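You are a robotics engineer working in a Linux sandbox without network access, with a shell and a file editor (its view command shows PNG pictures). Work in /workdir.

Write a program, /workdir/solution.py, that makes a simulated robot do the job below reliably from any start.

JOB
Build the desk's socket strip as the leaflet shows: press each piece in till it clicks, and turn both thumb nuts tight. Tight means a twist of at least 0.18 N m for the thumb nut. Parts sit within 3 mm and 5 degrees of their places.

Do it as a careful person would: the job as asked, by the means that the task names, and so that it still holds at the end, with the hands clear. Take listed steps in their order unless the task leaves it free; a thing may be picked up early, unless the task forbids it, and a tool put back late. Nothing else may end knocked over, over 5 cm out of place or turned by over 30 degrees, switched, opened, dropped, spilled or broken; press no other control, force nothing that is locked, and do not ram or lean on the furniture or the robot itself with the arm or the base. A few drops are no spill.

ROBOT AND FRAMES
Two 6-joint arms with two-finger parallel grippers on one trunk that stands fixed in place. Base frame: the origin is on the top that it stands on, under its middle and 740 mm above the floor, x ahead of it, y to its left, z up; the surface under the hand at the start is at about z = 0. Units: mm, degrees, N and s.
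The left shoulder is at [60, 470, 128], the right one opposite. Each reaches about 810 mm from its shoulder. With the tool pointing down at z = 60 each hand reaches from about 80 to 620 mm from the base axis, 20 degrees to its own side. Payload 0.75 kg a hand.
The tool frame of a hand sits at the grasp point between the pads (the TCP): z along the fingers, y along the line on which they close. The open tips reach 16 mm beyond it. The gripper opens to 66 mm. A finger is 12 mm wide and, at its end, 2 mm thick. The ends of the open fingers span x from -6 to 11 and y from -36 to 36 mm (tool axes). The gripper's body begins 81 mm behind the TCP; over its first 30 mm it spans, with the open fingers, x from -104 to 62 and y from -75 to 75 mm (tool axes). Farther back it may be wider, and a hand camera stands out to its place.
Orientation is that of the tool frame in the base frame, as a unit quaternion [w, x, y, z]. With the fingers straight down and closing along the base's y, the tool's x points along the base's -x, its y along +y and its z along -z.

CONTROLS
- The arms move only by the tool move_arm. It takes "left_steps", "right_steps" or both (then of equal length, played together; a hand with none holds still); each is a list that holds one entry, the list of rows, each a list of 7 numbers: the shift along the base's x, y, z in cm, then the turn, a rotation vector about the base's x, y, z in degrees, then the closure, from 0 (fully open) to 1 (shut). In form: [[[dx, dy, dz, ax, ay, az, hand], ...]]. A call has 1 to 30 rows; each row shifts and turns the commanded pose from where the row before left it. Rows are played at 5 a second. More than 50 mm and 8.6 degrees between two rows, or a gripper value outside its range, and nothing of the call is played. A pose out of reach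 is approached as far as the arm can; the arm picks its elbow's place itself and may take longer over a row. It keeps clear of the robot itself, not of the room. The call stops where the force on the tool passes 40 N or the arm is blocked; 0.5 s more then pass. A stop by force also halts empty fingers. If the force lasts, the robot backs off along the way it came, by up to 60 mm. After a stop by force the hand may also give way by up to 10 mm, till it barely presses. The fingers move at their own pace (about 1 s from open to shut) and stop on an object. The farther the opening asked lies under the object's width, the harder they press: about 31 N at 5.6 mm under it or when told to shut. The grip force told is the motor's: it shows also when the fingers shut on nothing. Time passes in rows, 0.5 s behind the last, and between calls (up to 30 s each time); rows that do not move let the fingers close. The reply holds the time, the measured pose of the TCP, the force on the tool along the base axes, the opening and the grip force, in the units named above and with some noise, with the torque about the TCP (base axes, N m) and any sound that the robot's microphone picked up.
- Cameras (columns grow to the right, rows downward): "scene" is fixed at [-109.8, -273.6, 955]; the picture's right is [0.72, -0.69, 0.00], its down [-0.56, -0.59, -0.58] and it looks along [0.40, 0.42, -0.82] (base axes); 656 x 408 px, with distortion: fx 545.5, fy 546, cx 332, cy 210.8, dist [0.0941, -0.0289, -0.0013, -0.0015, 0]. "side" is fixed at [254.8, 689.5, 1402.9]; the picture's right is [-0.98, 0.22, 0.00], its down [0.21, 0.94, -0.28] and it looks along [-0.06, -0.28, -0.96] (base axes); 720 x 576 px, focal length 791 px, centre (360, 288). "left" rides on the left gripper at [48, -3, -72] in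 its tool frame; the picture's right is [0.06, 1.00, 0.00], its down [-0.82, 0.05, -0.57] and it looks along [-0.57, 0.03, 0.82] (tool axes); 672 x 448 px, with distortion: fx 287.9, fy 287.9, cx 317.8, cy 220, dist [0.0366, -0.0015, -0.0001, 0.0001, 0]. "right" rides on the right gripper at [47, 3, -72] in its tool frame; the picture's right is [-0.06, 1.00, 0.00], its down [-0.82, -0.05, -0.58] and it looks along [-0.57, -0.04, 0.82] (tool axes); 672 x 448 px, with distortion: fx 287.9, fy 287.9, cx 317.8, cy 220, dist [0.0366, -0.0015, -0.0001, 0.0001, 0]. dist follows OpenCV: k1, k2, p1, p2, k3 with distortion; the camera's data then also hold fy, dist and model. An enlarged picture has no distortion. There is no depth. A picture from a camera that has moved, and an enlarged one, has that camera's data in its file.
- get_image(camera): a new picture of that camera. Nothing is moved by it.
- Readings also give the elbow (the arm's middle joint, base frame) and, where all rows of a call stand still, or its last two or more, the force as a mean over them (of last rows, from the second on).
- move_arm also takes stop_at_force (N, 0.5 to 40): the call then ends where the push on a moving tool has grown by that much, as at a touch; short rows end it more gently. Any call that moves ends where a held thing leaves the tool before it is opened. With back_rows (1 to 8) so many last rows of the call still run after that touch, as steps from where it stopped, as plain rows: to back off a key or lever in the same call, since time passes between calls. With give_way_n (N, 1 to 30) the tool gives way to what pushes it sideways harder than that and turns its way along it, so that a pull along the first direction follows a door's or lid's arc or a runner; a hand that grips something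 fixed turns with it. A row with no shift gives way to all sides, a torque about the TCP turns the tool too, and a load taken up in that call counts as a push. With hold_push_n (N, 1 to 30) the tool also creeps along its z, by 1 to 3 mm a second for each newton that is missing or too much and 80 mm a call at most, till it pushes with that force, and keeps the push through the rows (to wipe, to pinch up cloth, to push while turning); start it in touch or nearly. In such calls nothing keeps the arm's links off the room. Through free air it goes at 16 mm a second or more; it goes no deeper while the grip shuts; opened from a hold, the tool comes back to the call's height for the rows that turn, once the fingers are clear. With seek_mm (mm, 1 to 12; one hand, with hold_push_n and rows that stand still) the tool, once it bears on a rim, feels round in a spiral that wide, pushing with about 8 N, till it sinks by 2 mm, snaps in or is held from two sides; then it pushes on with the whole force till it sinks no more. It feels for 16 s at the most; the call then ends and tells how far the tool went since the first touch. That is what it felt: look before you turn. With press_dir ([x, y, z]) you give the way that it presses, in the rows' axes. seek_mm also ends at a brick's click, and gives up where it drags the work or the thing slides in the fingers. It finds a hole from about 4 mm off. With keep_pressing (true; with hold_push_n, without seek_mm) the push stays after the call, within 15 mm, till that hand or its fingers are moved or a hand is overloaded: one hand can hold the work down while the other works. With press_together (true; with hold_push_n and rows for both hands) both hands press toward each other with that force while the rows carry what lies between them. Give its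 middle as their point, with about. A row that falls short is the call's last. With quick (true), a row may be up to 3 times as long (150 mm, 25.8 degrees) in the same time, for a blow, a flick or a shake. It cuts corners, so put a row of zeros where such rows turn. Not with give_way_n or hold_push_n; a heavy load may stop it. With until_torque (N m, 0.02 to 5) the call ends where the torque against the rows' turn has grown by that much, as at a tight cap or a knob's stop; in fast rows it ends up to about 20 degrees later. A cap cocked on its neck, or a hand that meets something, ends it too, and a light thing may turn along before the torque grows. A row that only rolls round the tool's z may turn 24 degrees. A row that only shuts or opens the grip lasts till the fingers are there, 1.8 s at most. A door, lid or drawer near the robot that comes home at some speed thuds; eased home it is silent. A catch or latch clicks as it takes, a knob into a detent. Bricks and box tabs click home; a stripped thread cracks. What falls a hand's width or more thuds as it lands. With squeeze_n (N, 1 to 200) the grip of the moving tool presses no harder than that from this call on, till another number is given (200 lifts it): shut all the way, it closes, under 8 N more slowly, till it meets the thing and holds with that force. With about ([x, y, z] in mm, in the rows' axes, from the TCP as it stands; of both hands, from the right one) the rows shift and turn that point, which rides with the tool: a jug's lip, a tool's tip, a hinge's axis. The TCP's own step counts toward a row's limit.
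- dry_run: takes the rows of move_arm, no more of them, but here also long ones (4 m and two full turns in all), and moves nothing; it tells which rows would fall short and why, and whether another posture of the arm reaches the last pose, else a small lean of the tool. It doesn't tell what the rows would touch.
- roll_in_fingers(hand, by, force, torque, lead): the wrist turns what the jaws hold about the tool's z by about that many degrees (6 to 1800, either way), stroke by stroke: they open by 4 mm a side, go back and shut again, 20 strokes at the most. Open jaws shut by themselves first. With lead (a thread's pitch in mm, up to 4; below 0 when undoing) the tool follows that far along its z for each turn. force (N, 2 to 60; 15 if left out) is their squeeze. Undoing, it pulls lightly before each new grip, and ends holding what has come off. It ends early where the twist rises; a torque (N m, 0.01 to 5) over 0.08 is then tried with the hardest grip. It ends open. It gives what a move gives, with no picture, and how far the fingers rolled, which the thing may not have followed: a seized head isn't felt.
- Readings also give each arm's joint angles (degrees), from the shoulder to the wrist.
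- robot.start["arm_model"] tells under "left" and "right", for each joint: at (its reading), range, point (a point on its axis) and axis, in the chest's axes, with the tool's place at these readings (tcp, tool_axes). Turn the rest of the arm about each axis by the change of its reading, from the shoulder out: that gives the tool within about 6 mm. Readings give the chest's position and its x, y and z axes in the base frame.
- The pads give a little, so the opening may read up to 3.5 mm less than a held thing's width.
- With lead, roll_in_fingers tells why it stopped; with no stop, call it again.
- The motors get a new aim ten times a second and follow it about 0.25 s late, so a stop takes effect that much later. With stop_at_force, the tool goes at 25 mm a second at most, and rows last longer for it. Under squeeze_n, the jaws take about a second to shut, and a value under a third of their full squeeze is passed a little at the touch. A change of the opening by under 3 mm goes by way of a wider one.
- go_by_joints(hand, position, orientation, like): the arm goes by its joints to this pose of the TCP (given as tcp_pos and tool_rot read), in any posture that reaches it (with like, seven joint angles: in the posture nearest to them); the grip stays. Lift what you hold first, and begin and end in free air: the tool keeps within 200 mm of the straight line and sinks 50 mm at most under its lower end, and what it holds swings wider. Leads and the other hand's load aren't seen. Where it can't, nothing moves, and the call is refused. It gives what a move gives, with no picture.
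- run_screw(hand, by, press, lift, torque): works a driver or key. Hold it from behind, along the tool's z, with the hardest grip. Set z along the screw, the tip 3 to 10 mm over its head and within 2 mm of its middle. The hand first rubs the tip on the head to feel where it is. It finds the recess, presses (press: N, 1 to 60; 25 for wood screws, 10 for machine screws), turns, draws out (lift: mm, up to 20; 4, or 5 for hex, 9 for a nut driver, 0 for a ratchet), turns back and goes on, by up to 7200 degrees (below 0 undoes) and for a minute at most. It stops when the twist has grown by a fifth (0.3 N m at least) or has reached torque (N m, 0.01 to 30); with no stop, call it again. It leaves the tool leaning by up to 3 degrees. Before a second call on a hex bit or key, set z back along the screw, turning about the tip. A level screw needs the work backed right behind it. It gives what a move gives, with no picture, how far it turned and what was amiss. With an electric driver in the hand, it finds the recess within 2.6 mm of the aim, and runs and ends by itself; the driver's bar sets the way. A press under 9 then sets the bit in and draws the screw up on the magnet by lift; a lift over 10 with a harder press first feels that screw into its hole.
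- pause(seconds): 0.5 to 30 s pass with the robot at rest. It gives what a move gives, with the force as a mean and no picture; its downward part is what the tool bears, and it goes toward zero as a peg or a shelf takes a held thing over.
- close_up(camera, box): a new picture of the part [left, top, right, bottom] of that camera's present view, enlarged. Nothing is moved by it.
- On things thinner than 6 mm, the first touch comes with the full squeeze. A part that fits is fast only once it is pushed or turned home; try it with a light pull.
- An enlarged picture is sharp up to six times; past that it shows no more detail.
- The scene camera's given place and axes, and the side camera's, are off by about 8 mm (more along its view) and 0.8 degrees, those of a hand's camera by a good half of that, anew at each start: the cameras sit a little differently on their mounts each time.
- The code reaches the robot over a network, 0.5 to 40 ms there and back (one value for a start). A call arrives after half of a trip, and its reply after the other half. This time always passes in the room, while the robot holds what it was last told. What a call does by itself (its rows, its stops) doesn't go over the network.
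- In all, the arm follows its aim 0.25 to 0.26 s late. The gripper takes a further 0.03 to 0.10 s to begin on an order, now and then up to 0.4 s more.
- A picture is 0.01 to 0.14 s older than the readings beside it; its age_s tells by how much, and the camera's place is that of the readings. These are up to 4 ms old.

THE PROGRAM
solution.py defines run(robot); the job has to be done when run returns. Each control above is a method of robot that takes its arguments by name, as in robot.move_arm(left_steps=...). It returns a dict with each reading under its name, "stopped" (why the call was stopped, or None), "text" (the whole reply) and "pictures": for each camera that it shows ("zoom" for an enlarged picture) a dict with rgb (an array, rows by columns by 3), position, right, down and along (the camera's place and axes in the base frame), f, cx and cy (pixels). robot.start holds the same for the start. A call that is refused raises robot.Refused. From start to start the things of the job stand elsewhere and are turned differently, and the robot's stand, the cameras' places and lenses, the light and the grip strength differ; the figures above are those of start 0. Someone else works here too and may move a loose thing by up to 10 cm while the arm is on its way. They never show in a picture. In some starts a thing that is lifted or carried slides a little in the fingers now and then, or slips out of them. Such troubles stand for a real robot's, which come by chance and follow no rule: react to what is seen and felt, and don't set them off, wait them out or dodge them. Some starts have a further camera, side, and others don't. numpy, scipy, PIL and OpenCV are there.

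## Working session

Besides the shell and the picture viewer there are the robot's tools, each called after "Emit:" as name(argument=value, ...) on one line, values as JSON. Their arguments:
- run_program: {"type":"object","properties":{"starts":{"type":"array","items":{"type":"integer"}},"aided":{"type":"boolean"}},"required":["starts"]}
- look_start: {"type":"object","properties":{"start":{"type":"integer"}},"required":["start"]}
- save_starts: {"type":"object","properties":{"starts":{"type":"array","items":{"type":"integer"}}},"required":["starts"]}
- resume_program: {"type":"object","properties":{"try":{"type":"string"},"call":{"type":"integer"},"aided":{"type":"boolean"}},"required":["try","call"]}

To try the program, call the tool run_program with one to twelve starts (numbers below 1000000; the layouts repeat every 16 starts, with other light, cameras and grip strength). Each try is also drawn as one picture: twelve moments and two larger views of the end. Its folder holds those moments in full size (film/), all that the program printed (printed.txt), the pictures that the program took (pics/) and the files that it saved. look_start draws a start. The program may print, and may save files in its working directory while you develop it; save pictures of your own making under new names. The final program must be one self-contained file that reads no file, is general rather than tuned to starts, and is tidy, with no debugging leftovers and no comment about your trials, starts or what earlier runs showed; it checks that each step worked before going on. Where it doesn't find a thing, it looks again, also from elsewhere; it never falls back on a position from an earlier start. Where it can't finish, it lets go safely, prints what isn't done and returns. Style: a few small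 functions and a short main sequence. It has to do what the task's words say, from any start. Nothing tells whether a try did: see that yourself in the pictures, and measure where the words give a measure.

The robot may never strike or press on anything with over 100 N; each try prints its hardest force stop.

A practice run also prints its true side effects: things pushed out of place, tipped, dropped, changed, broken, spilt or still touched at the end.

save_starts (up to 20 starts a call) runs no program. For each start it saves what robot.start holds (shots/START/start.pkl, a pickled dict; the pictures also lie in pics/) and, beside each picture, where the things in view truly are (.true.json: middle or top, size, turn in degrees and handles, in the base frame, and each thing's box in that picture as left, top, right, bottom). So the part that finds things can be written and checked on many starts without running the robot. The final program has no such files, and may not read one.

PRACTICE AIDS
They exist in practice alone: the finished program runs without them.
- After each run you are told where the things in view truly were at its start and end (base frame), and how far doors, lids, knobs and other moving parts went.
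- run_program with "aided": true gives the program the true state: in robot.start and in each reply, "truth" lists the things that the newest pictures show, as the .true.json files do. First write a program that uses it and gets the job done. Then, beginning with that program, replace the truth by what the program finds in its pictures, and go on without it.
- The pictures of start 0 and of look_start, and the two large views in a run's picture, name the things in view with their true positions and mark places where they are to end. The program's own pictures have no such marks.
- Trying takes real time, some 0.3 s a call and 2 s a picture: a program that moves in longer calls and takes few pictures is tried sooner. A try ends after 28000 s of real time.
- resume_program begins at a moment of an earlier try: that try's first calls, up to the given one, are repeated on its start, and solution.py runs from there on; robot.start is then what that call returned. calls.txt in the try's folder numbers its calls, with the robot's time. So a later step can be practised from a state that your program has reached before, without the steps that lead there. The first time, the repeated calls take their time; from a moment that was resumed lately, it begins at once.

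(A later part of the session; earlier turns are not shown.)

Emit:
run_program(starts=[241,252,900,902,903,904,905,906,907,908,911,942])

```text
start 241: the program ran to its end; ended at 1298 s after 869 calls; force stops 0; side effects: none; picture: runs/055_start241/film.png
truly, at the start (base frame, mm): socket trough middle [310.0, 85.0, 26.0], turned -92.0 degrees; face frame middle [438.0, 175.0, 8.0], turned -87.0 degrees; black switch module middle [74.0, 229.0, 19.0], turned -60.0 degrees; grey fuse module middle [584.0, 387.0, 17.0], turned 56.0 degrees; white socket module middle [236.0, 387.0, 17.0], turned 133.0 degrees; red socket module middle [428.0, 453.0, 17.0], turned -35.0 degrees; green charging module middle [167.0, 136.0, 17.0], turned 143.0 degrees; blue network module middle [313.0, 379.0, 17.0], turned -81.0 degrees; thumb nut middle [506.0, -232.0, 8.0], turned 94.0 degrees; yellow network insert middle [184.0, -123.0, 15.0], turned 7.0 degrees; thumb nut middle [455.0, -76.0, 8.0], turned 158.0 degrees; yellow network insert middle [103.0, -191.0, 15.0], turned -100.0 degrees; white charger middle [442.0, -249.0, 12.0], turned -161.0 degrees; black charger middle [220.0, -5.0, 12.0], turned 174.0 degrees; orange fuse carrier middle [92.0, 84.0, 15.0], turned -119.0 degrees; leaflet middle [628.0, 108.0, 133.0], turned -91.0 degrees
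truly, at the end (base frame, mm): socket trough middle [302.0, 80.0, 26.0], turned -93.0 degrees; face frame middle [302.0, 80.0, 32.0], turned -92.0 degrees; black switch module middle [308.0, 202.0, 27.0], turned -93.0 degrees; grey fuse module middle [306.0, 153.0, 25.0], turned 177.0 degrees; white socket module middle [303.0, 104.0, 25.0], turned 88.0 degrees; red socket module middle [301.0, 55.0, 25.0], turned -92.0 degrees; green charging module middle [299.0, 6.0, 25.0], turned 87.0 degrees; blue network module middle [297.0, -43.0, 25.0], turned 88.0 degrees; thumb nut middle [295.0, -88.0, 48.0], turned 134.0 degrees; yellow network insert middle [296.0, -54.0, 41.0], turned 88.0 degrees; thumb nut middle [310.0, 247.0, 48.0], turned -80.0 degrees; yellow network insert middle [297.0, -32.0, 41.0], turned -92.0 degrees; white charger middle [303.0, 104.0, 52.0], turned 88.0 degrees; black charger middle [301.0, 55.0, 57.0], turned 88.0 degrees; orange fuse carrier middle [306.0, 153.0, 41.0], turned -115.0 degrees; red label bottle middle [330.0, -428.0, 67.0], turned -90.0 degrees
The socket strip is built.

start 252: the program ran to its end; ended at 1287 s after 845 calls; force stops 0; side effects: none; picture: runs/055_start252/film.png
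truly, at the start (base frame, mm): socket trough middle [292.0, 266.0, 26.0], turned -85.0 degrees; face frame middle [172.0, 132.0, 8.0], turned 90.0 degrees; black switch module middle [404.0, 473.0, 19.0], turned -80.0 degrees; grey fuse module middle [485.0, 166.0, 17.0], turned -18.0 degrees; white socket module middle [389.0, 147.0, 17.0], turned 73.0 degrees; red socket module middle [82.0, 291.0, 17.0], turned -8.0 degrees; green charging module middle [416.0, 364.0, 17.0], turned -131.0 degrees; blue network module middle [430.0, 274.0, 17.0], turned -37.0 degrees; thumb nut middle [318.0, -36.0, 8.0], turned -133.0 degrees; yellow network insert middle [310.0, -99.0, 15.0], turned 27.0 degrees; thumb nut middle [285.0, -262.0, 8.0], turned 43.0 degrees; yellow network insert middle [186.0, -299.0, 15.0], turned -28.0 degrees; white charger middle [476.0, 14.0, 12.0], turned 151.0 degrees; black charger middle [440.0, -61.0, 12.0], turned 102.0 degrees; orange fuse carrier middle [271.0, 34.0, 15.0], turned -162.0 degrees; blue label bottle middle [420.0, -428.0, 67.0], turned -90.0 degrees
truly, at the end (base frame, mm): socket trough middle [288.0, 267.0, 26.0], turned -84.0 degrees; face frame middle [289.0, 268.0, 32.0], turned 95.0 degrees; black switch module middle [277.0, 389.0, 28.0], turned -84.0 degrees; grey fuse module middle [281.0, 340.0, 25.0], turned -175.0 degrees; white socket module middle [286.0, 292.0, 25.0], turned -85.0 degrees; red socket module middle [291.0, 243.0, 25.0], turned 96.0 degrees; green charging module middle [296.0, 194.0, 25.0], turned 96.0 degrees; blue network module middle [300.0, 145.0, 26.0], turned -85.0 degrees; thumb nut middle [305.0, 100.0, 48.0], turned 78.0 degrees; yellow network insert middle [299.0,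 156.0, 42.0], turned -85.0 degrees; thumb nut middle [272.0, 434.0, 48.0], turned 55.0 degrees; yellow network insert middle [301.0, 134.0, 42.0], turned 94.0 degrees; white charger middle [286.0, 291.0, 52.0], turned -85.0 degrees; black charger middle [291.0, 243.0, 57.0], turned 96.0 degrees; orange fuse carrier middle [282.0, 340.0, 41.0], turned -126.0 degrees; red label bottle middle [330.0, -428.0, 67.0], turned -90.0 degrees
The socket strip is built.

start 900: the program ran to its end; ended at 1408 s after 888 calls; force stops 0; side effects: none; picture: runs/055_start900/film.png
truly, at the start (base frame, mm): socket trough middle [230.0, 170.0, 26.0], turned -90.0 degrees; face frame middle [355.0, 170.0, 8.0], turned -90.0 degrees; black switch module middle [276.0, 452.0, 19.0], turned -57.0 degrees; grey fuse module middle [440.0, 427.0, 17.0], turned 73.0 degrees; white socket module middle [418.0, 507.0, 17.0], turned 155.0 degrees; red socket module middle [434.0, 179.0, 17.0], turned 45.0 degrees; green charging module middle [153.0, 345.0, 17.0], turned -112.0 degrees; blue network module middle [355.0, 428.0, 17.0], turned -121.0 degrees; thumb nut middle [294.0, 60.0, 8.0], turned 11.0 degrees; yellow network insert middle [233.0, -46.0, 15.0], turned -35.0 degrees; thumb nut middle [362.0, -146.0, 8.0], turned 41.0 degrees; yellow network insert middle [147.0, 155.0, 15.0], turned -121.0 degrees; white charger middle [437.0, 3.0, 12.0], turned -34.0 degrees; black charger middle [93.0, -50.0, 12.0], turned -12.0 degrees; orange fuse carrier middle [476.0, -164.0, 15.0], turned 43.0 degrees; blue label bottle middle [370.0, -378.0, 67.0], turned -90.0 degrees
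truly, at the end (base frame, mm): socket trough middle [227.0, 165.0, 26.0], turned -90.0 degrees; face frame middle [227.0, 165.0, 32.0], turned -90.0 degrees; black switch module middle [226.0, 287.0, 27.0], turned -90.0 degrees; grey fuse module middle [226.0, 238.0, 25.0], turned -90.0 degrees; white socket module middle [226.0, 190.0, 25.0], turned 90.0 degrees; red socket module middle [227.0, 140.0, 25.0], turned 91.0 degrees; green charging module middle [227.0, 91.0, 25.0], turned -90.0 degrees; blue network module middle [227.0, 42.0, 25.0], turned 90.0 degrees; thumb nut middle [226.0, 333.0, 48.0], turned 22.0 degrees; yellow network insert middle [228.0, 53.0, 42.0], turned 90.0 degrees; thumb nut middle [228.0, -3.0, 48.0], turned -27.0 degrees; yellow network insert middle [227.0, 31.0, 41.0], turned -90.0 degrees; white charger middle [226.0, 190.0, 52.0], turned -90.0 degrees; black charger middle [227.0, 140.0, 58.0], turned 91.0 degrees; orange fuse carrier middle [226.0, 238.0, 41.0], turned 58.0 degrees; red label bottle middle [280.0, -378.0, 67.0], turned -90.0 degrees
Trouble: the thumb nut did not go in.
Trouble: the yellow network insert is not where it was.
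Trouble: the yellow network insert is not where it was.
The socket strip is built.

start 902: the program ran to its end; ended at 1131 s after 765 calls; force stops 0; side effects: none; picture: runs/055_start902/film.png
truly, at the start (base frame, mm): socket trough middle [305.0, 130.0, 26.0], turned -92.0 degrees; face frame middle [426.0, 106.0, 8.0], turned 84.0 degrees; black switch module middle [293.0, 388.0, 19.0], turned -113.0 degrees; grey fuse module middle [539.0, 416.0, 17.0], turned -159.0 degrees; white socket module middle [407.0, 388.0, 17.0], turned 110.0 degrees; red socket module middle [213.0, 98.0, 17.0], turned 53.0 degrees; green charging module middle [140.0, 301.0, 17.0], turned -103.0 degrees; blue network module middle [163.0, 180.0, 17.0], turned 116.0 degrees; thumb nut middle [360.0, -196.0, 8.0], turned -132.0 degrees; yellow network insert middle [476.0, -222.0, 15.0], turned 22.0 degrees; thumb nut middle [431.0, -198.0, 8.0], turned -169.0 degrees; yellow network insert middle [485.0, -293.0, 15.0], turned 100.0 degrees; white charger middle [58.0, -84.0, 12.0], turned -177.0 degrees; black charger middle [248.0, -195.0, 12.0], turned 157.0 degrees; orange fuse carrier middle [189.0, -124.0, 15.0], turned 175.0 degrees; red spray head middle [251.0, -340.0, 37.0], turned -90.0 degrees
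truly, at the end (base frame, mm): socket trough middle [301.0, 122.0, 26.0], turned -94.0 degrees; face frame middle [301.0, 122.0, 32.0], turned 86.0 degrees; black switch module middle [309.0, 244.0, 27.0], turned -94.0 degrees; grey fuse module middle [305.0, 195.0, 25.0], turned -4.0 degrees; white socket module middle [302.0, 146.0, 25.0], turned 86.0 degrees; red socket module middle [299.0, 97.0, 25.0], turned 86.0 degrees; green charging module middle [296.0, 48.0, 25.0], turned -94.0 degrees; blue network module middle [293.0, 0.0, 25.0], turned 87.0 degrees; thumb nut middle [312.0, 290.0, 48.0], turned 152.0 degrees; yellow network insert middle [292.0, -11.0, 42.0], turned 86.0 degrees; thumb nut middle [290.0, -46.0, 48.0], turned 173.0 degrees; yellow network insert middle [294.0, 11.0, 41.0], turned -94.0 degrees; white charger middle [302.0, 147.0, 52.0], turned 86.0 degrees; black charger middle [299.0, 97.0, 57.0], turned 86.0 degrees; orange fuse carrier middle [305.0, 195.0, 42.0], turned -59.0 degrees; red label bottle middle [330.0, -428.0, 67.0], turned -90.0 degrees
The socket strip is built.

start 903: the program ran to its end; ended at 1562 s after 901 calls; force stops 0; side effects: none; picture: runs/055_start903/film.png
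truly, at the start (base frame, mm): socket trough middle [316.0, 233.0, 26.0], turned -88.0 degrees; face frame middle [454.0, 231.0, 8.0], turned -83.0 degrees; black switch module middle [511.0, 557.0, 19.0], turned -27.0 degrees; grey fuse module middle [212.0, 528.0, 17.0], turned -134.0 degrees; white socket module middle [421.0, 483.0, 17.0], turned -146.0 degrees; red socket module middle [524.0, 472.0, 17.0], turned -155.0 degrees; green charging module middle [212.0, 217.0, 17.0], turned 169.0 degrees; blue network module middle [340.0, 554.0, 17.0], turned -95.0 degrees; thumb nut middle [92.0, 119.0, 8.0], turned 102.0 degrees; yellow network insert middle [331.0, -141.0, 15.0], turned -52.0 degrees; thumb nut middle [202.0, 146.0, 8.0], turned 167.0 degrees; yellow network insert middle [459.0, 19.0, 15.0], turned -91.0 degrees; white charger middle [112.0, -85.0, 12.0], turned -140.0 degrees; black charger middle [505.0, -124.0, 12.0], turned -162.0 degrees; orange fuse carrier middle [206.0, -34.0, 15.0], turned 114.0 degrees; blue label bottle middle [420.0, -328.0, 67.0], turned -90.0 degrees
truly, at the end (base frame, mm): socket trough middle [308.0, 235.0, 26.0], turned -91.0 degrees; face frame middle [308.0, 235.0, 32.0], turned -91.0 degrees; black switch module middle [310.0, 357.0, 28.0], turned -91.0 degrees; grey fuse module middle [309.0, 308.0, 25.0], turned 89.0 degrees; white socket module middle [308.0, 259.0, 25.0], turned 89.0 degrees; red socket module middle [308.0, 210.0, 25.0], turned 89.0 degrees; green charging module middle [307.0, 161.0, 25.0], turned 89.0 degrees; blue network module middle [307.0, 112.0, 25.0], turned 89.0 degrees; thumb nut middle [310.0, 403.0, 48.0], turned -125.0 degrees; yellow network insert middle [307.0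, 101.0, 41.0], turned 89.0 degrees; thumb nut middle [306.0, 67.0, 48.0], turned 126.0 degrees; yellow network insert middle [307.0, 123.0, 41.0], turned -91.0 degrees; white charger middle [308.0, 259.0, 52.0], turned -91.0 degrees; black charger middle [308.0, 210.0, 57.0], turned 89.0 degrees; orange fuse carrier middle [309.0, 308.0, 41.0], turned -50.0 degrees; red label bottle middle [330.0, -328.0, 67.0], turned -90.0 degrees
Trouble: neither hand can get at the white charger.
Trouble: the white charger is not where it was.
The socket strip is built.

start 904: the program ran to its end; ended at 1408 s after 941 calls; force stops 0; side effects: none; picture: runs/055_start904/film.png
truly, at the start (base frame, mm): socket trough middle [296.0, 101.0, 26.0], turned -90.0 degrees; face frame middle [384.0, 129.0, 8.0], turned -86.0 degrees; black switch module middle [480.0, 314.0, 19.0], turned -158.0 degrees; grey fuse module middle [99.0, 310.0, 17.0], turned 100.0 degrees; white socket module middle [613.0, 409.0, 17.0], turned -28.0 degrees; red socket module middle [217.0, 499.0, 17.0], turned -164.0 degrees; green charging module middle [419.0, 403.0, 17.0], turned 163.0 degrees; blue network module middle [294.0, 414.0, 17.0], turned 139.0 degrees; thumb nut middle [505.0, -164.0, 8.0], turned -151.0 degrees; yellow network insert middle [466.0, 166.0, 15.0], turned 162.0 degrees; thumb nut middle [114.0, 30.0, 8.0], turned -126.0 degrees; yellow network insert middle [173.0, -60.0, 15.0], turned 173.0 degrees; white charger middle [359.0, -205.0, 12.0], turned -136.0 degrees; black charger middle [118.0, -243.0, 12.0], turned -160.0 degrees; orange fuse carrier middle [418.0, -156.0, 23.0], turned -32.0 degrees; blue label bottle middle [420.0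, -428.0, 67.0], turned -90.0 degrees
truly, at the end (base frame, mm): socket trough middle [286.0, 101.0, 26.0], turned -88.0 degrees; face frame middle [286.0, 101.0, 32.0], turned -88.0 degrees; black switch module middle [283.0, 223.0, 27.0], turned -88.0 degrees; grey fuse module middle [284.0, 174.0, 25.0], turned 92.0 degrees; white socket module middle [286.0, 125.0, 25.0], turned -89.0 degrees; red socket module middle [287.0, 76.0, 25.0], turned -89.0 degrees; green charging module middle [288.0, 28.0, 26.0], turned 91.0 degrees; blue network module middle [290.0, -22.0, 25.0], turned 91.0 degrees; thumb nut middle [291.0, -67.0, 48.0], turned 155.0 degrees; yellow network insert middle [289.0, -11.0, 41.0], turned -89.0 degrees; thumb nut middle [282.0, 269.0, 48.0], turned 149.0 degrees; yellow network insert middle [290.0, -33.0, 41.0], turned 91.0 degrees; white charger middle [286.0, 125.0, 52.0], turned 91.0 degrees; black charger middle [287.0, 76.0, 57.0], turned 91.0 degrees; orange fuse carrier middle [284.0, 174.0, 41.0], turned -36.0 degrees; red label bottle middle [330.0, -428.0, 67.0], turned -90.0 degrees
Trouble: the orange fuse carrier is not where it was.
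Trouble: the black charger does not sit in the fingers as it should.
The socket strip is built.

start 905: the program ran to its end; ended at 1340 s after 881 calls; force stops 0; side effects: none; picture: runs/055_start905/film.png
truly, at the start (base frame, mm): socket trough middle [308.0, 97.0, 26.0], turned -92.0 degrees; face frame middle [397.0, 102.0, 8.0], turned -87.0 degrees; black switch module middle [164.0, 98.0, 19.0], turned -90.0 degrees; grey fuse module middle [318.0, 353.0, 17.0], turned 17.0 degrees; white socket module middle [370.0, 450.0, 17.0], turned 178.0 degrees; red socket module middle [109.0, 305.0, 17.0], turned 51.0 degrees; green charging module middle [488.0, 482.0, 17.0], turned -94.0 degrees; blue network module middle [277.0, 446.0, 17.0], turned 34.0 degrees; thumb nut middle [96.0, -28.0, 8.0], turned -143.0 degrees; yellow network insert middle [461.0, -28.0, 15.0], turned -78.0 degrees; thumb nut middle [568.0, -164.0, 8.0], turned 147.0 degrees; yellow network insert middle [498.0, 11.0, 15.0], turned 45.0 degrees; white charger middle [202.0, -232.0, 12.0], turned -73.0 degrees; black charger middle [301.0, -228.0, 12.0], turned 3.0 degrees; orange fuse carrier middle [348.0, -275.0, 15.0], turned -22.0 degrees; blue label bottle middle [420.0, -428.0, 67.0], turned -90.0 degrees
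truly, at the end (base frame, mm): socket trough middle [300.0, 96.0, 26.0], turned -95.0 degrees; face frame middle [300.0, 97.0, 32.0], turned -95.0 degrees; black switch module middle [310.0, 218.0, 27.0], turned -95.0 degrees; grey fuse module middle [306.0, 170.0, 25.0], turned -95.0 degrees; white socket module middle [302.0, 121.0, 25.0], turned 85.0 degrees; red socket module middle [298.0, 72.0, 25.0], turned -96.0 degrees; green charging module middle [293.0, 23.0, 25.0], turned -95.0 degrees; blue network module middle [289.0, -26.0, 25.0], turned 85.0 degrees; thumb nut middle [314.0, 264.0, 48.0], turned 114.0 degrees; yellow network insert middle [288.0, -37.0, 41.0], turned -95.0 degrees; thumb nut middle [285.0, -71.0, 48.0], turned -36.0 degrees; yellow network insert middle [290.0, -15.0, 41.0], turned 85.0 degrees; white charger middle [302.0, 121.0, 52.0], turned 85.0 degrees; black charger middle [297.0, 72.0, 57.0], turned 84.0 degrees; orange fuse carrier middle [306.0, 170.0, 41.0], turned -30.0 degrees; red label bottle middle [330.0, -428.0, 67.0], turned -90.0 degrees
The socket strip is built.

start 906: the program ran to its end; ended at 1364 s after 876 calls; force stops 0; side effects: none; picture: runs/055_start906/film.png
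truly, at the start (base frame, mm): socket trough middle [177.0, 72.0, 26.0], turned 118.0 degrees; face frame middle [410.0, 127.0, 8.0], turned -111.0 degrees; black switch module middle [252.0, 311.0, 19.0], turned -43.0 degrees; grey fuse module middle [527.0, 373.0, 17.0], turned 105.0 degrees; white socket module middle [623.0, 429.0, 17.0], turned -124.0 degrees; red socket module middle [450.0, 361.0, 17.0], turned -86.0 degrees; green charging module middle [383.0, 390.0, 17.0], turned -13.0 degrees; blue network module middle [137.0, 330.0, 17.0], turned -123.0 degrees; thumb nut middle [140.0, -153.0, 8.0], turned 153.0 degrees; yellow network insert middle [507.0, -129.0, 15.0], turned -73.0 degrees; thumb nut middle [405.0, -217.0, 8.0], turned -166.0 degrees; yellow network insert middle [349.0, -180.0, 15.0], turned 167.0 degrees; white charger middle [323.0, -270.0, 12.0], turned 32.0 degrees; black charger middle [564.0, -248.0, 12.0], turned 111.0 degrees; orange fuse carrier middle [493.0, -85.0, 15.0], turned -96.0 degrees; leaflet middle [629.0, 120.0, 133.0], turned -90.0 degrees
truly, at the end (base frame, mm): socket trough middle [176.0, 74.0, 26.0], turned 118.0 degrees; face frame middle [176.0, 75.0, 32.0], turned 117.0 degrees; black switch module middle [232.0, -34.0, 27.0], turned 117.0 degrees; grey fuse module middle [210.0, 9.0, 25.0], turned 118.0 degrees; white socket module middle [187.0, 52.0, 25.0], turned 117.0 degrees; red socket module middle [164.0, 96.0, 25.0], turned -63.0 degrees; green charging module middle [142.0, 139.0, 25.0], turned -62.0 degrees; blue network module middle [119.0, 183.0, 25.0], turned -62.0 degrees; thumb nut middle [253.0, -75.0, 48.0], turned -149.0 degrees; yellow network insert middle [124.0, 173.0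, 42.0], turned -62.0 degrees; thumb nut middle [98.0, 223.0, 48.0], turned 44.0 degrees; yellow network insert middle [114.0, 193.0, 41.0], turned 118.0 degrees; white charger middle [187.0, 52.0, 52.0], turned -63.0 degrees; black charger middle [165.0, 96.0, 57.0], turned -63.0 degrees; orange fuse carrier middle [210.0, 9.0, 42.0], turned -29.0 degrees; red label bottle middle [330.0, -428.0, 67.0], turned -90.0 degrees
Trouble: the grey fuse module is not where it was.
The socket strip is built.

start 907: the program ran to its end; ended at 1191 s after 756 calls; force stops 0; side effects: none; picture: runs/055_start907/film.png
truly, at the start (base frame, mm): socket trough middle [276.0, 184.0, 26.0], turned -89.0 degrees; face frame middle [405.0, 220.0, 8.0], turned -90.0 degrees; black switch module middle [469.0, 581.0, 19.0], turned 160.0 degrees; grey fuse module middle [460.0, 476.0, 17.0], turned -107.0 degrees; white socket module middle [318.0, 471.0, 17.0], turned -18.0 degrees; red socket module middle [205.0, 439.0, 17.0], turned -13.0 degrees; green charging module middle [487.0, 363.0, 17.0], turned -177.0 degrees; blue network module middle [232.0, 557.0, 17.0], turned -71.0 degrees; thumb nut middle [353.0, -130.0, 8.0], turned 140.0 degrees; yellow network insert middle [480.0, -80.0, 15.0], turned -174.0 degrees; thumb nut middle [341.0, 188.0, 8.0], turned -64.0 degrees; yellow network insert middle [164.0, 34.0, 15.0], turned -47.0 degrees; white charger middle [480.0, 181.0, 12.0], turned 163.0 degrees; black charger middle [159.0, 211.0, 12.0], turned 141.0 degrees; orange fuse carrier middle [295.0, -115.0, 15.0], turned 45.0 degrees; blue label bottle middle [420.0, -328.0, 67.0], turned -90.0 degrees
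truly, at the end (base frame, mm): socket trough middle [266.0, 186.0, 26.0], turned -91.0 degrees; face frame middle [266.0, 187.0, 32.0], turned -91.0 degrees; black switch module middle [269.0, 308.0, 27.0], turned 89.0 degrees; grey fuse module middle [268.0, 260.0, 25.0], turned 179.0 degrees; white socket module middle [267.0, 211.0, 25.0], turned -91.0 degrees; red socket module middle [266.0, 162.0, 25.0], turned -91.0 degrees; green charging module middle [265.0, 113.0, 25.0], turned 89.0 degrees; blue network module middle [264.0, 64.0, 25.0], turned 89.0 degrees; thumb nut middle [269.0, 354.0, 48.0], turned 61.0 degrees; yellow network insert middle [264.0, 53.0, 41.0], turned -91.0 degrees; thumb nut middle [263.0, 18.0, 48.0], turned -60.0 degrees; yellow network insert middle [264.0, 75.0, 41.0], turned 88.0 degrees; white charger middle [267.0, 210.0, 52.0], turned -91.0 degrees; black charger middle [266.0, 161.0, 57.0], turned 89.0 degrees; orange fuse carrier middle [268.0, 260.0, 41.0], turned -39.0 degrees; red label bottle middle [330.0, -328.0, 67.0], turned -90.0 degrees
The socket strip is built.

start 908: the program ran to its end; ended at 1225 s after 794 calls; force stops 0; side effects: none; picture: runs/055_start908/film.png
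truly, at the start (base frame, mm): socket trough middle [292.0, 266.0, 26.0], turned -85.0 degrees; face frame middle [172.0, 132.0, 8.0], turned 90.0 degrees; black switch module middle [404.0, 473.0, 19.0], turned -80.0 degrees; grey fuse module middle [485.0, 166.0, 17.0], turned -18.0 degrees; white socket module middle [389.0, 147.0, 17.0], turned 73.0 degrees; red socket module middle [82.0, 291.0, 17.0], turned -8.0 degrees; green charging module middle [416.0, 364.0, 17.0], turned -131.0 degrees; blue network module middle [430.0, 274.0, 17.0], turned -37.0 degrees; thumb nut middle [318.0, -36.0, 8.0], turned -133.0 degrees; yellow network insert middle [310.0, -99.0, 15.0], turned 27.0 degrees; thumb nut middle [285.0, -262.0, 8.0], turned 43.0 degrees; yellow network insert middle [186.0, -299.0, 15.0], turned -28.0 degrees; white charger middle [476.0, 14.0, 12.0], turned 151.0 degrees; black charger middle [440.0, -61.0, 12.0], turned 102.0 degrees; orange fuse carrier middle [271.0, 34.0, 15.0], turned -162.0 degrees; blue label bottle middle [420.0, -428.0, 67.0], turned -90.0 degrees
truly, at the end (base frame, mm): socket trough middle [277.0, 271.0, 26.0], turned -83.0 degrees; face frame middle [277.0, 270.0, 32.0], turned 97.0 degrees; black switch module middle [263.0, 393.0, 27.0], turned -83.0 degrees; grey fuse module middle [269.0, 344.0, 25.0], turned -173.0 degrees; white socket module middle [274.0, 295.0, 25.0], turned -83.0 degrees; red socket module middle [280.0, 247.0, 25.0], turned 97.0 degrees; green charging module middle [286.0, 198.0, 26.0], turned 96.0 degrees; blue network module middle [291.0, 149.0, 26.0], turned -83.0 degrees; thumb nut middle [297.0, 104.0, 48.0], turned -77.0 degrees; yellow network insert middle [290.0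, 159.0, 42.0], turned 97.0 degrees; thumb nut middle [258.0, 438.0, 48.0], turned -124.0 degrees; yellow network insert middle [293.0, 137.0, 42.0], turned -84.0 degrees; white charger middle [274.0, 296.0, 52.0], turned -83.0 degrees; black charger middle [280.0, 246.0, 57.0], turned 97.0 degrees; orange fuse carrier middle [269.0, 344.0, 41.0], turned 179.0 degrees; red label bottle middle [330.0, -428.0, 67.0], turned -90.0 degrees
The socket strip is built.

start 911: the program ran to its end; ended at 1209 s after 813 calls; force stops 0; side effects: none; picture: runs/055_start911/film.png
truly, at the start (base frame, mm): socket trough middle [298.0, 114.0, 26.0], turned -85.0 degrees; face frame middle [402.0, 103.0, 8.0], turned -90.0 degrees; black switch module middle [200.0, 221.0, 19.0], turned -149.0 degrees; grey fuse module middle [120.0, 304.0, 17.0], turned -41.0 degrees; white socket module middle [319.0, 355.0, 17.0], turned 30.0 degrees; red socket module middle [345.0, 479.0, 17.0], turned 110.0 degrees; green charging module middle [473.0, 388.0, 17.0], turned -93.0 degrees; blue network module middle [239.0, 445.0, 17.0], turned -148.0 degrees; thumb nut middle [215.0, -135.0, 8.0], turned -158.0 degrees; yellow network insert middle [201.0, -185.0, 15.0], turned -79.0 degrees; thumb nut middle [307.0, -210.0, 8.0], turned -88.0 degrees; yellow network insert middle [465.0, 96.0, 15.0], turned -95.0 degrees; white charger middle [162.0, -247.0, 12.0], turned -47.0 degrees; black charger middle [534.0, -237.0, 12.0], turned 33.0 degrees; orange fuse carrier middle [468.0, -206.0, 15.0], turned 61.0 degrees; red spray head middle [251.0, -340.0, 37.0], turned -90.0 degrees
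truly, at the end (base frame, mm): socket trough middle [294.0, 112.0, 26.0], turned -87.0 degrees; face frame middle [294.0, 112.0, 32.0], turned -87.0 degrees; black switch module middle [287.0, 234.0, 27.0], turned 93.0 degrees; grey fuse module middle [290.0, 185.0, 25.0], turned -87.0 degrees; white socket module middle [293.0, 136.0, 25.0], turned -87.0 degrees; red socket module middle [296.0, 87.0, 25.0], turned 93.0 degrees; green charging module middle [298.0, 38.0, 26.0], turned -86.0 degrees; blue network module middle [301.0, -11.0, 25.0], turned -86.0 degrees; thumb nut middle [304.0, -56.0, 48.0], turned -138.0 degrees; yellow network insert middle [302.0, -22.0, 41.0], turned -87.0 degrees; thumb nut middle [285.0, 279.0, 48.0], turned -125.0 degrees; yellow network insert middle [301.0, 0.0, 41.0], turned 93.0 degrees; white charger middle [293.0, 137.0, 52.0], turned 93.0 degrees; black charger middle [296.0, 88.0, 57.0], turned 93.0 degrees; orange fuse carrier middle [290.0, 185.0, 42.0], turned -62.0 degrees; red label bottle middle [330.0, -428.0, 67.0], turned -90.0 degrees
Trouble: there is no clear way for the right hand.
The socket strip is built.

start 942: the program ran to its end; ended at 1440 s after 915 calls; force stops 0; side effects: none; picture: runs/055_start942/film.png
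truly, at the start (base frame, mm): socket trough middle [330.0, 134.0, 26.0], turned 92.0 degrees; face frame middle [405.0, 170.0, 8.0], turned -90.0 degrees; black switch module middle [486.0, 361.0, 19.0], turned 69.0 degrees; grey fuse module middle [147.0, 270.0, 17.0], turned 95.0 degrees; white socket module middle [591.0, 433.0, 17.0], turned 5.0 degrees; red socket module middle [264.0, 392.0, 17.0], turned -22.0 degrees; green charging module middle [194.0, 138.0, 17.0], turned -42.0 degrees; blue network module middle [345.0, 413.0, 17.0], turned -42.0 degrees; thumb nut middle [184.0, -156.0, 8.0], turned 125.0 degrees; yellow network insert middle [357.0, -148.0, 15.0], turned -172.0 degrees; thumb nut middle [543.0, -110.0, 8.0], turned 150.0 degrees; yellow network insert middle [433.0, -167.0, 15.0], turned -60.0 degrees; white charger middle [164.0, 29.0, 12.0], turned -125.0 degrees; black charger middle [527.0, -238.0, 12.0], turned -60.0 degrees; orange fuse carrier middle [639.0, -83.0, 15.0], turned -139.0 degrees; red spray head middle [251.0, -290.0, 37.0], turned -90.0 degrees
truly, at the end (base frame, mm): socket trough middle [317.0, 128.0, 26.0], turned 87.0 degrees; face frame middle [317.0, 128.0, 32.0], turned 87.0 degrees; black switch module middle [311.0, 5.0, 28.0], turned -93.0 degrees; grey fuse module middle [314.0, 54.0, 25.0], turned -3.0 degrees; white socket module middle [316.0, 103.0, 25.0], turned 87.0 degrees; red socket module middle [319.0, 152.0, 25.0], turned -93.0 degrees; green charging module middle [321.0, 201.0, 25.0], turned -93.0 degrees; blue network module middle [324.0, 250.0, 25.0], turned -93.0 degrees; thumb nut middle [309.0, -40.0, 48.0], turned 132.0 degrees; yellow network insert middle [324.0, 261.0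, 41.0], turned -93.0 degrees; thumb nut middle [326.0, 296.0, 48.0], turned 165.0 degrees; yellow network insert middle [323.0, 239.0, 41.0], turned 86.0 degrees; white charger middle [316.0, 103.0, 52.0], turned 87.0 degrees; black charger middle [319.0, 152.0, 57.0], turned 87.0 degrees; orange fuse carrier middle [314.0, 54.0, 41.0], turned 109.0 degrees; red label bottle middle [330.0, -378.0, 67.0], turned -90.0 degrees
Trouble: the grey fuse module is not where it was.
Trouble: the thumb nut did not go in.
The socket strip is built.
```

```bash
cd /workdir && cmp solution.py runs/055_start942/solution.py && echo "same as the file that was run"; grep -n "open(\|pickle\|log(\|truth\|^import\|^from" solution.py; grep -n -i "#.*\(start [0-9]\|trial\|earlier run\|debug\|todo\)" solution.py; grep -c "left the tool" runs/055_*/printed.txt
```

```text
same as the file that was run
6:from functools import lru_cache
8:import cv2
9:import numpy as np
10:from numpy.linalg import inv, norm
11:from scipy.spatial import ConvexHull
12:from scipy.spatial.transform import Rotation
407:        logs = np.log(cv2.GaussianBlur(picture["rgb"].astype(np.float32), (0, 0), 0.7) + 8)
runs/055_start241/printed.txt:0
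runs/055_start252/printed.txt:0
runs/055_start900/printed.txt:0
runs/055_start902/printed.txt:0
runs/055_start903/printed.txt:0
runs/055_start904/printed.txt:0
runs/055_start905/printed.txt:0
runs/055_start906/printed.txt:0
runs/055_start907/printed.txt:0
runs/055_start908/printed.txt:0
runs/055_start911/printed.txt:0
runs/055_start942/printed.txt:0
```

View /workdir/runs/055_start942/film.png

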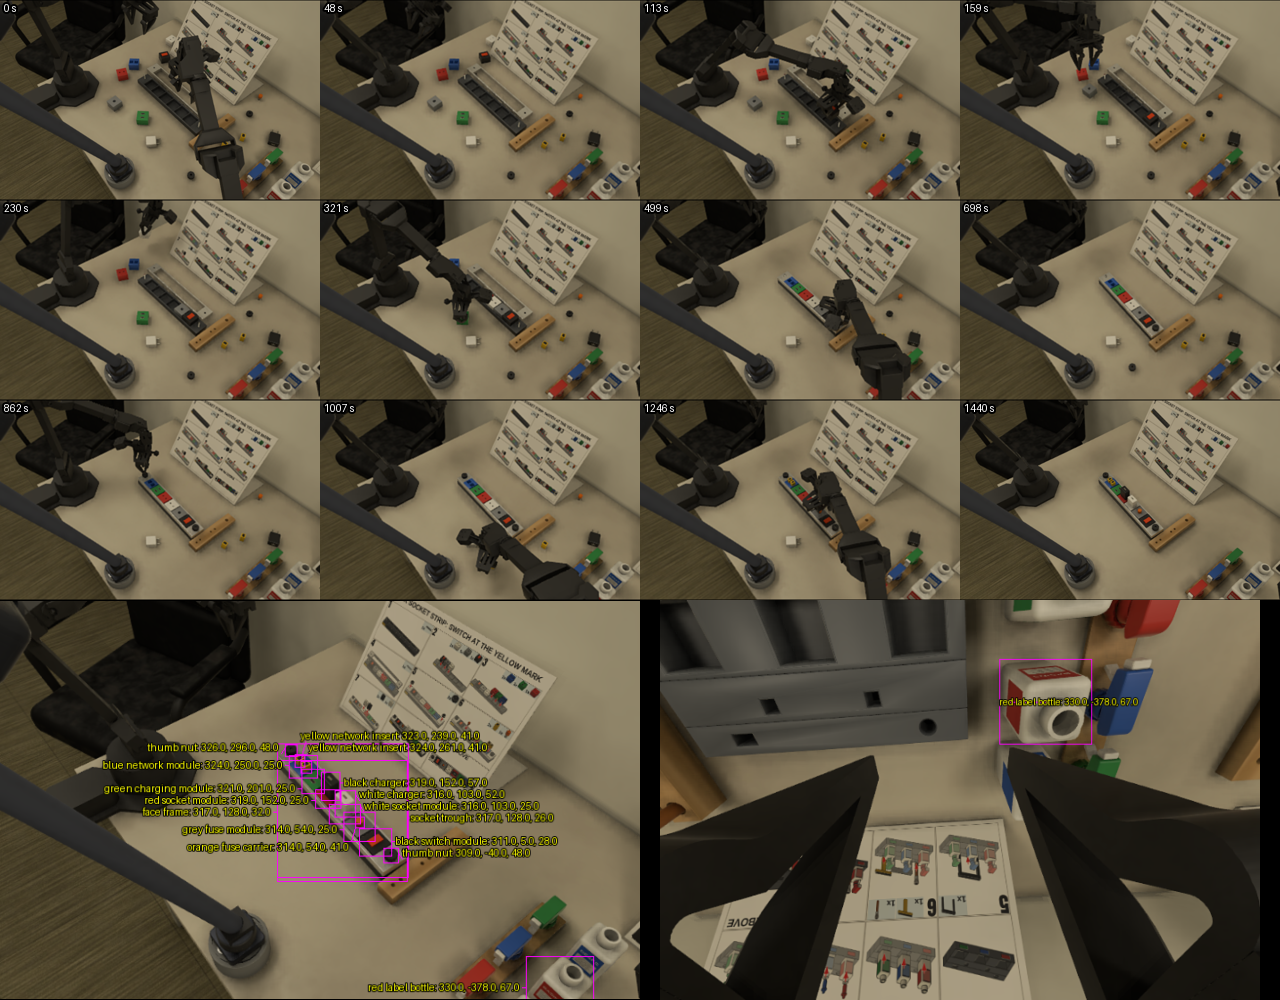

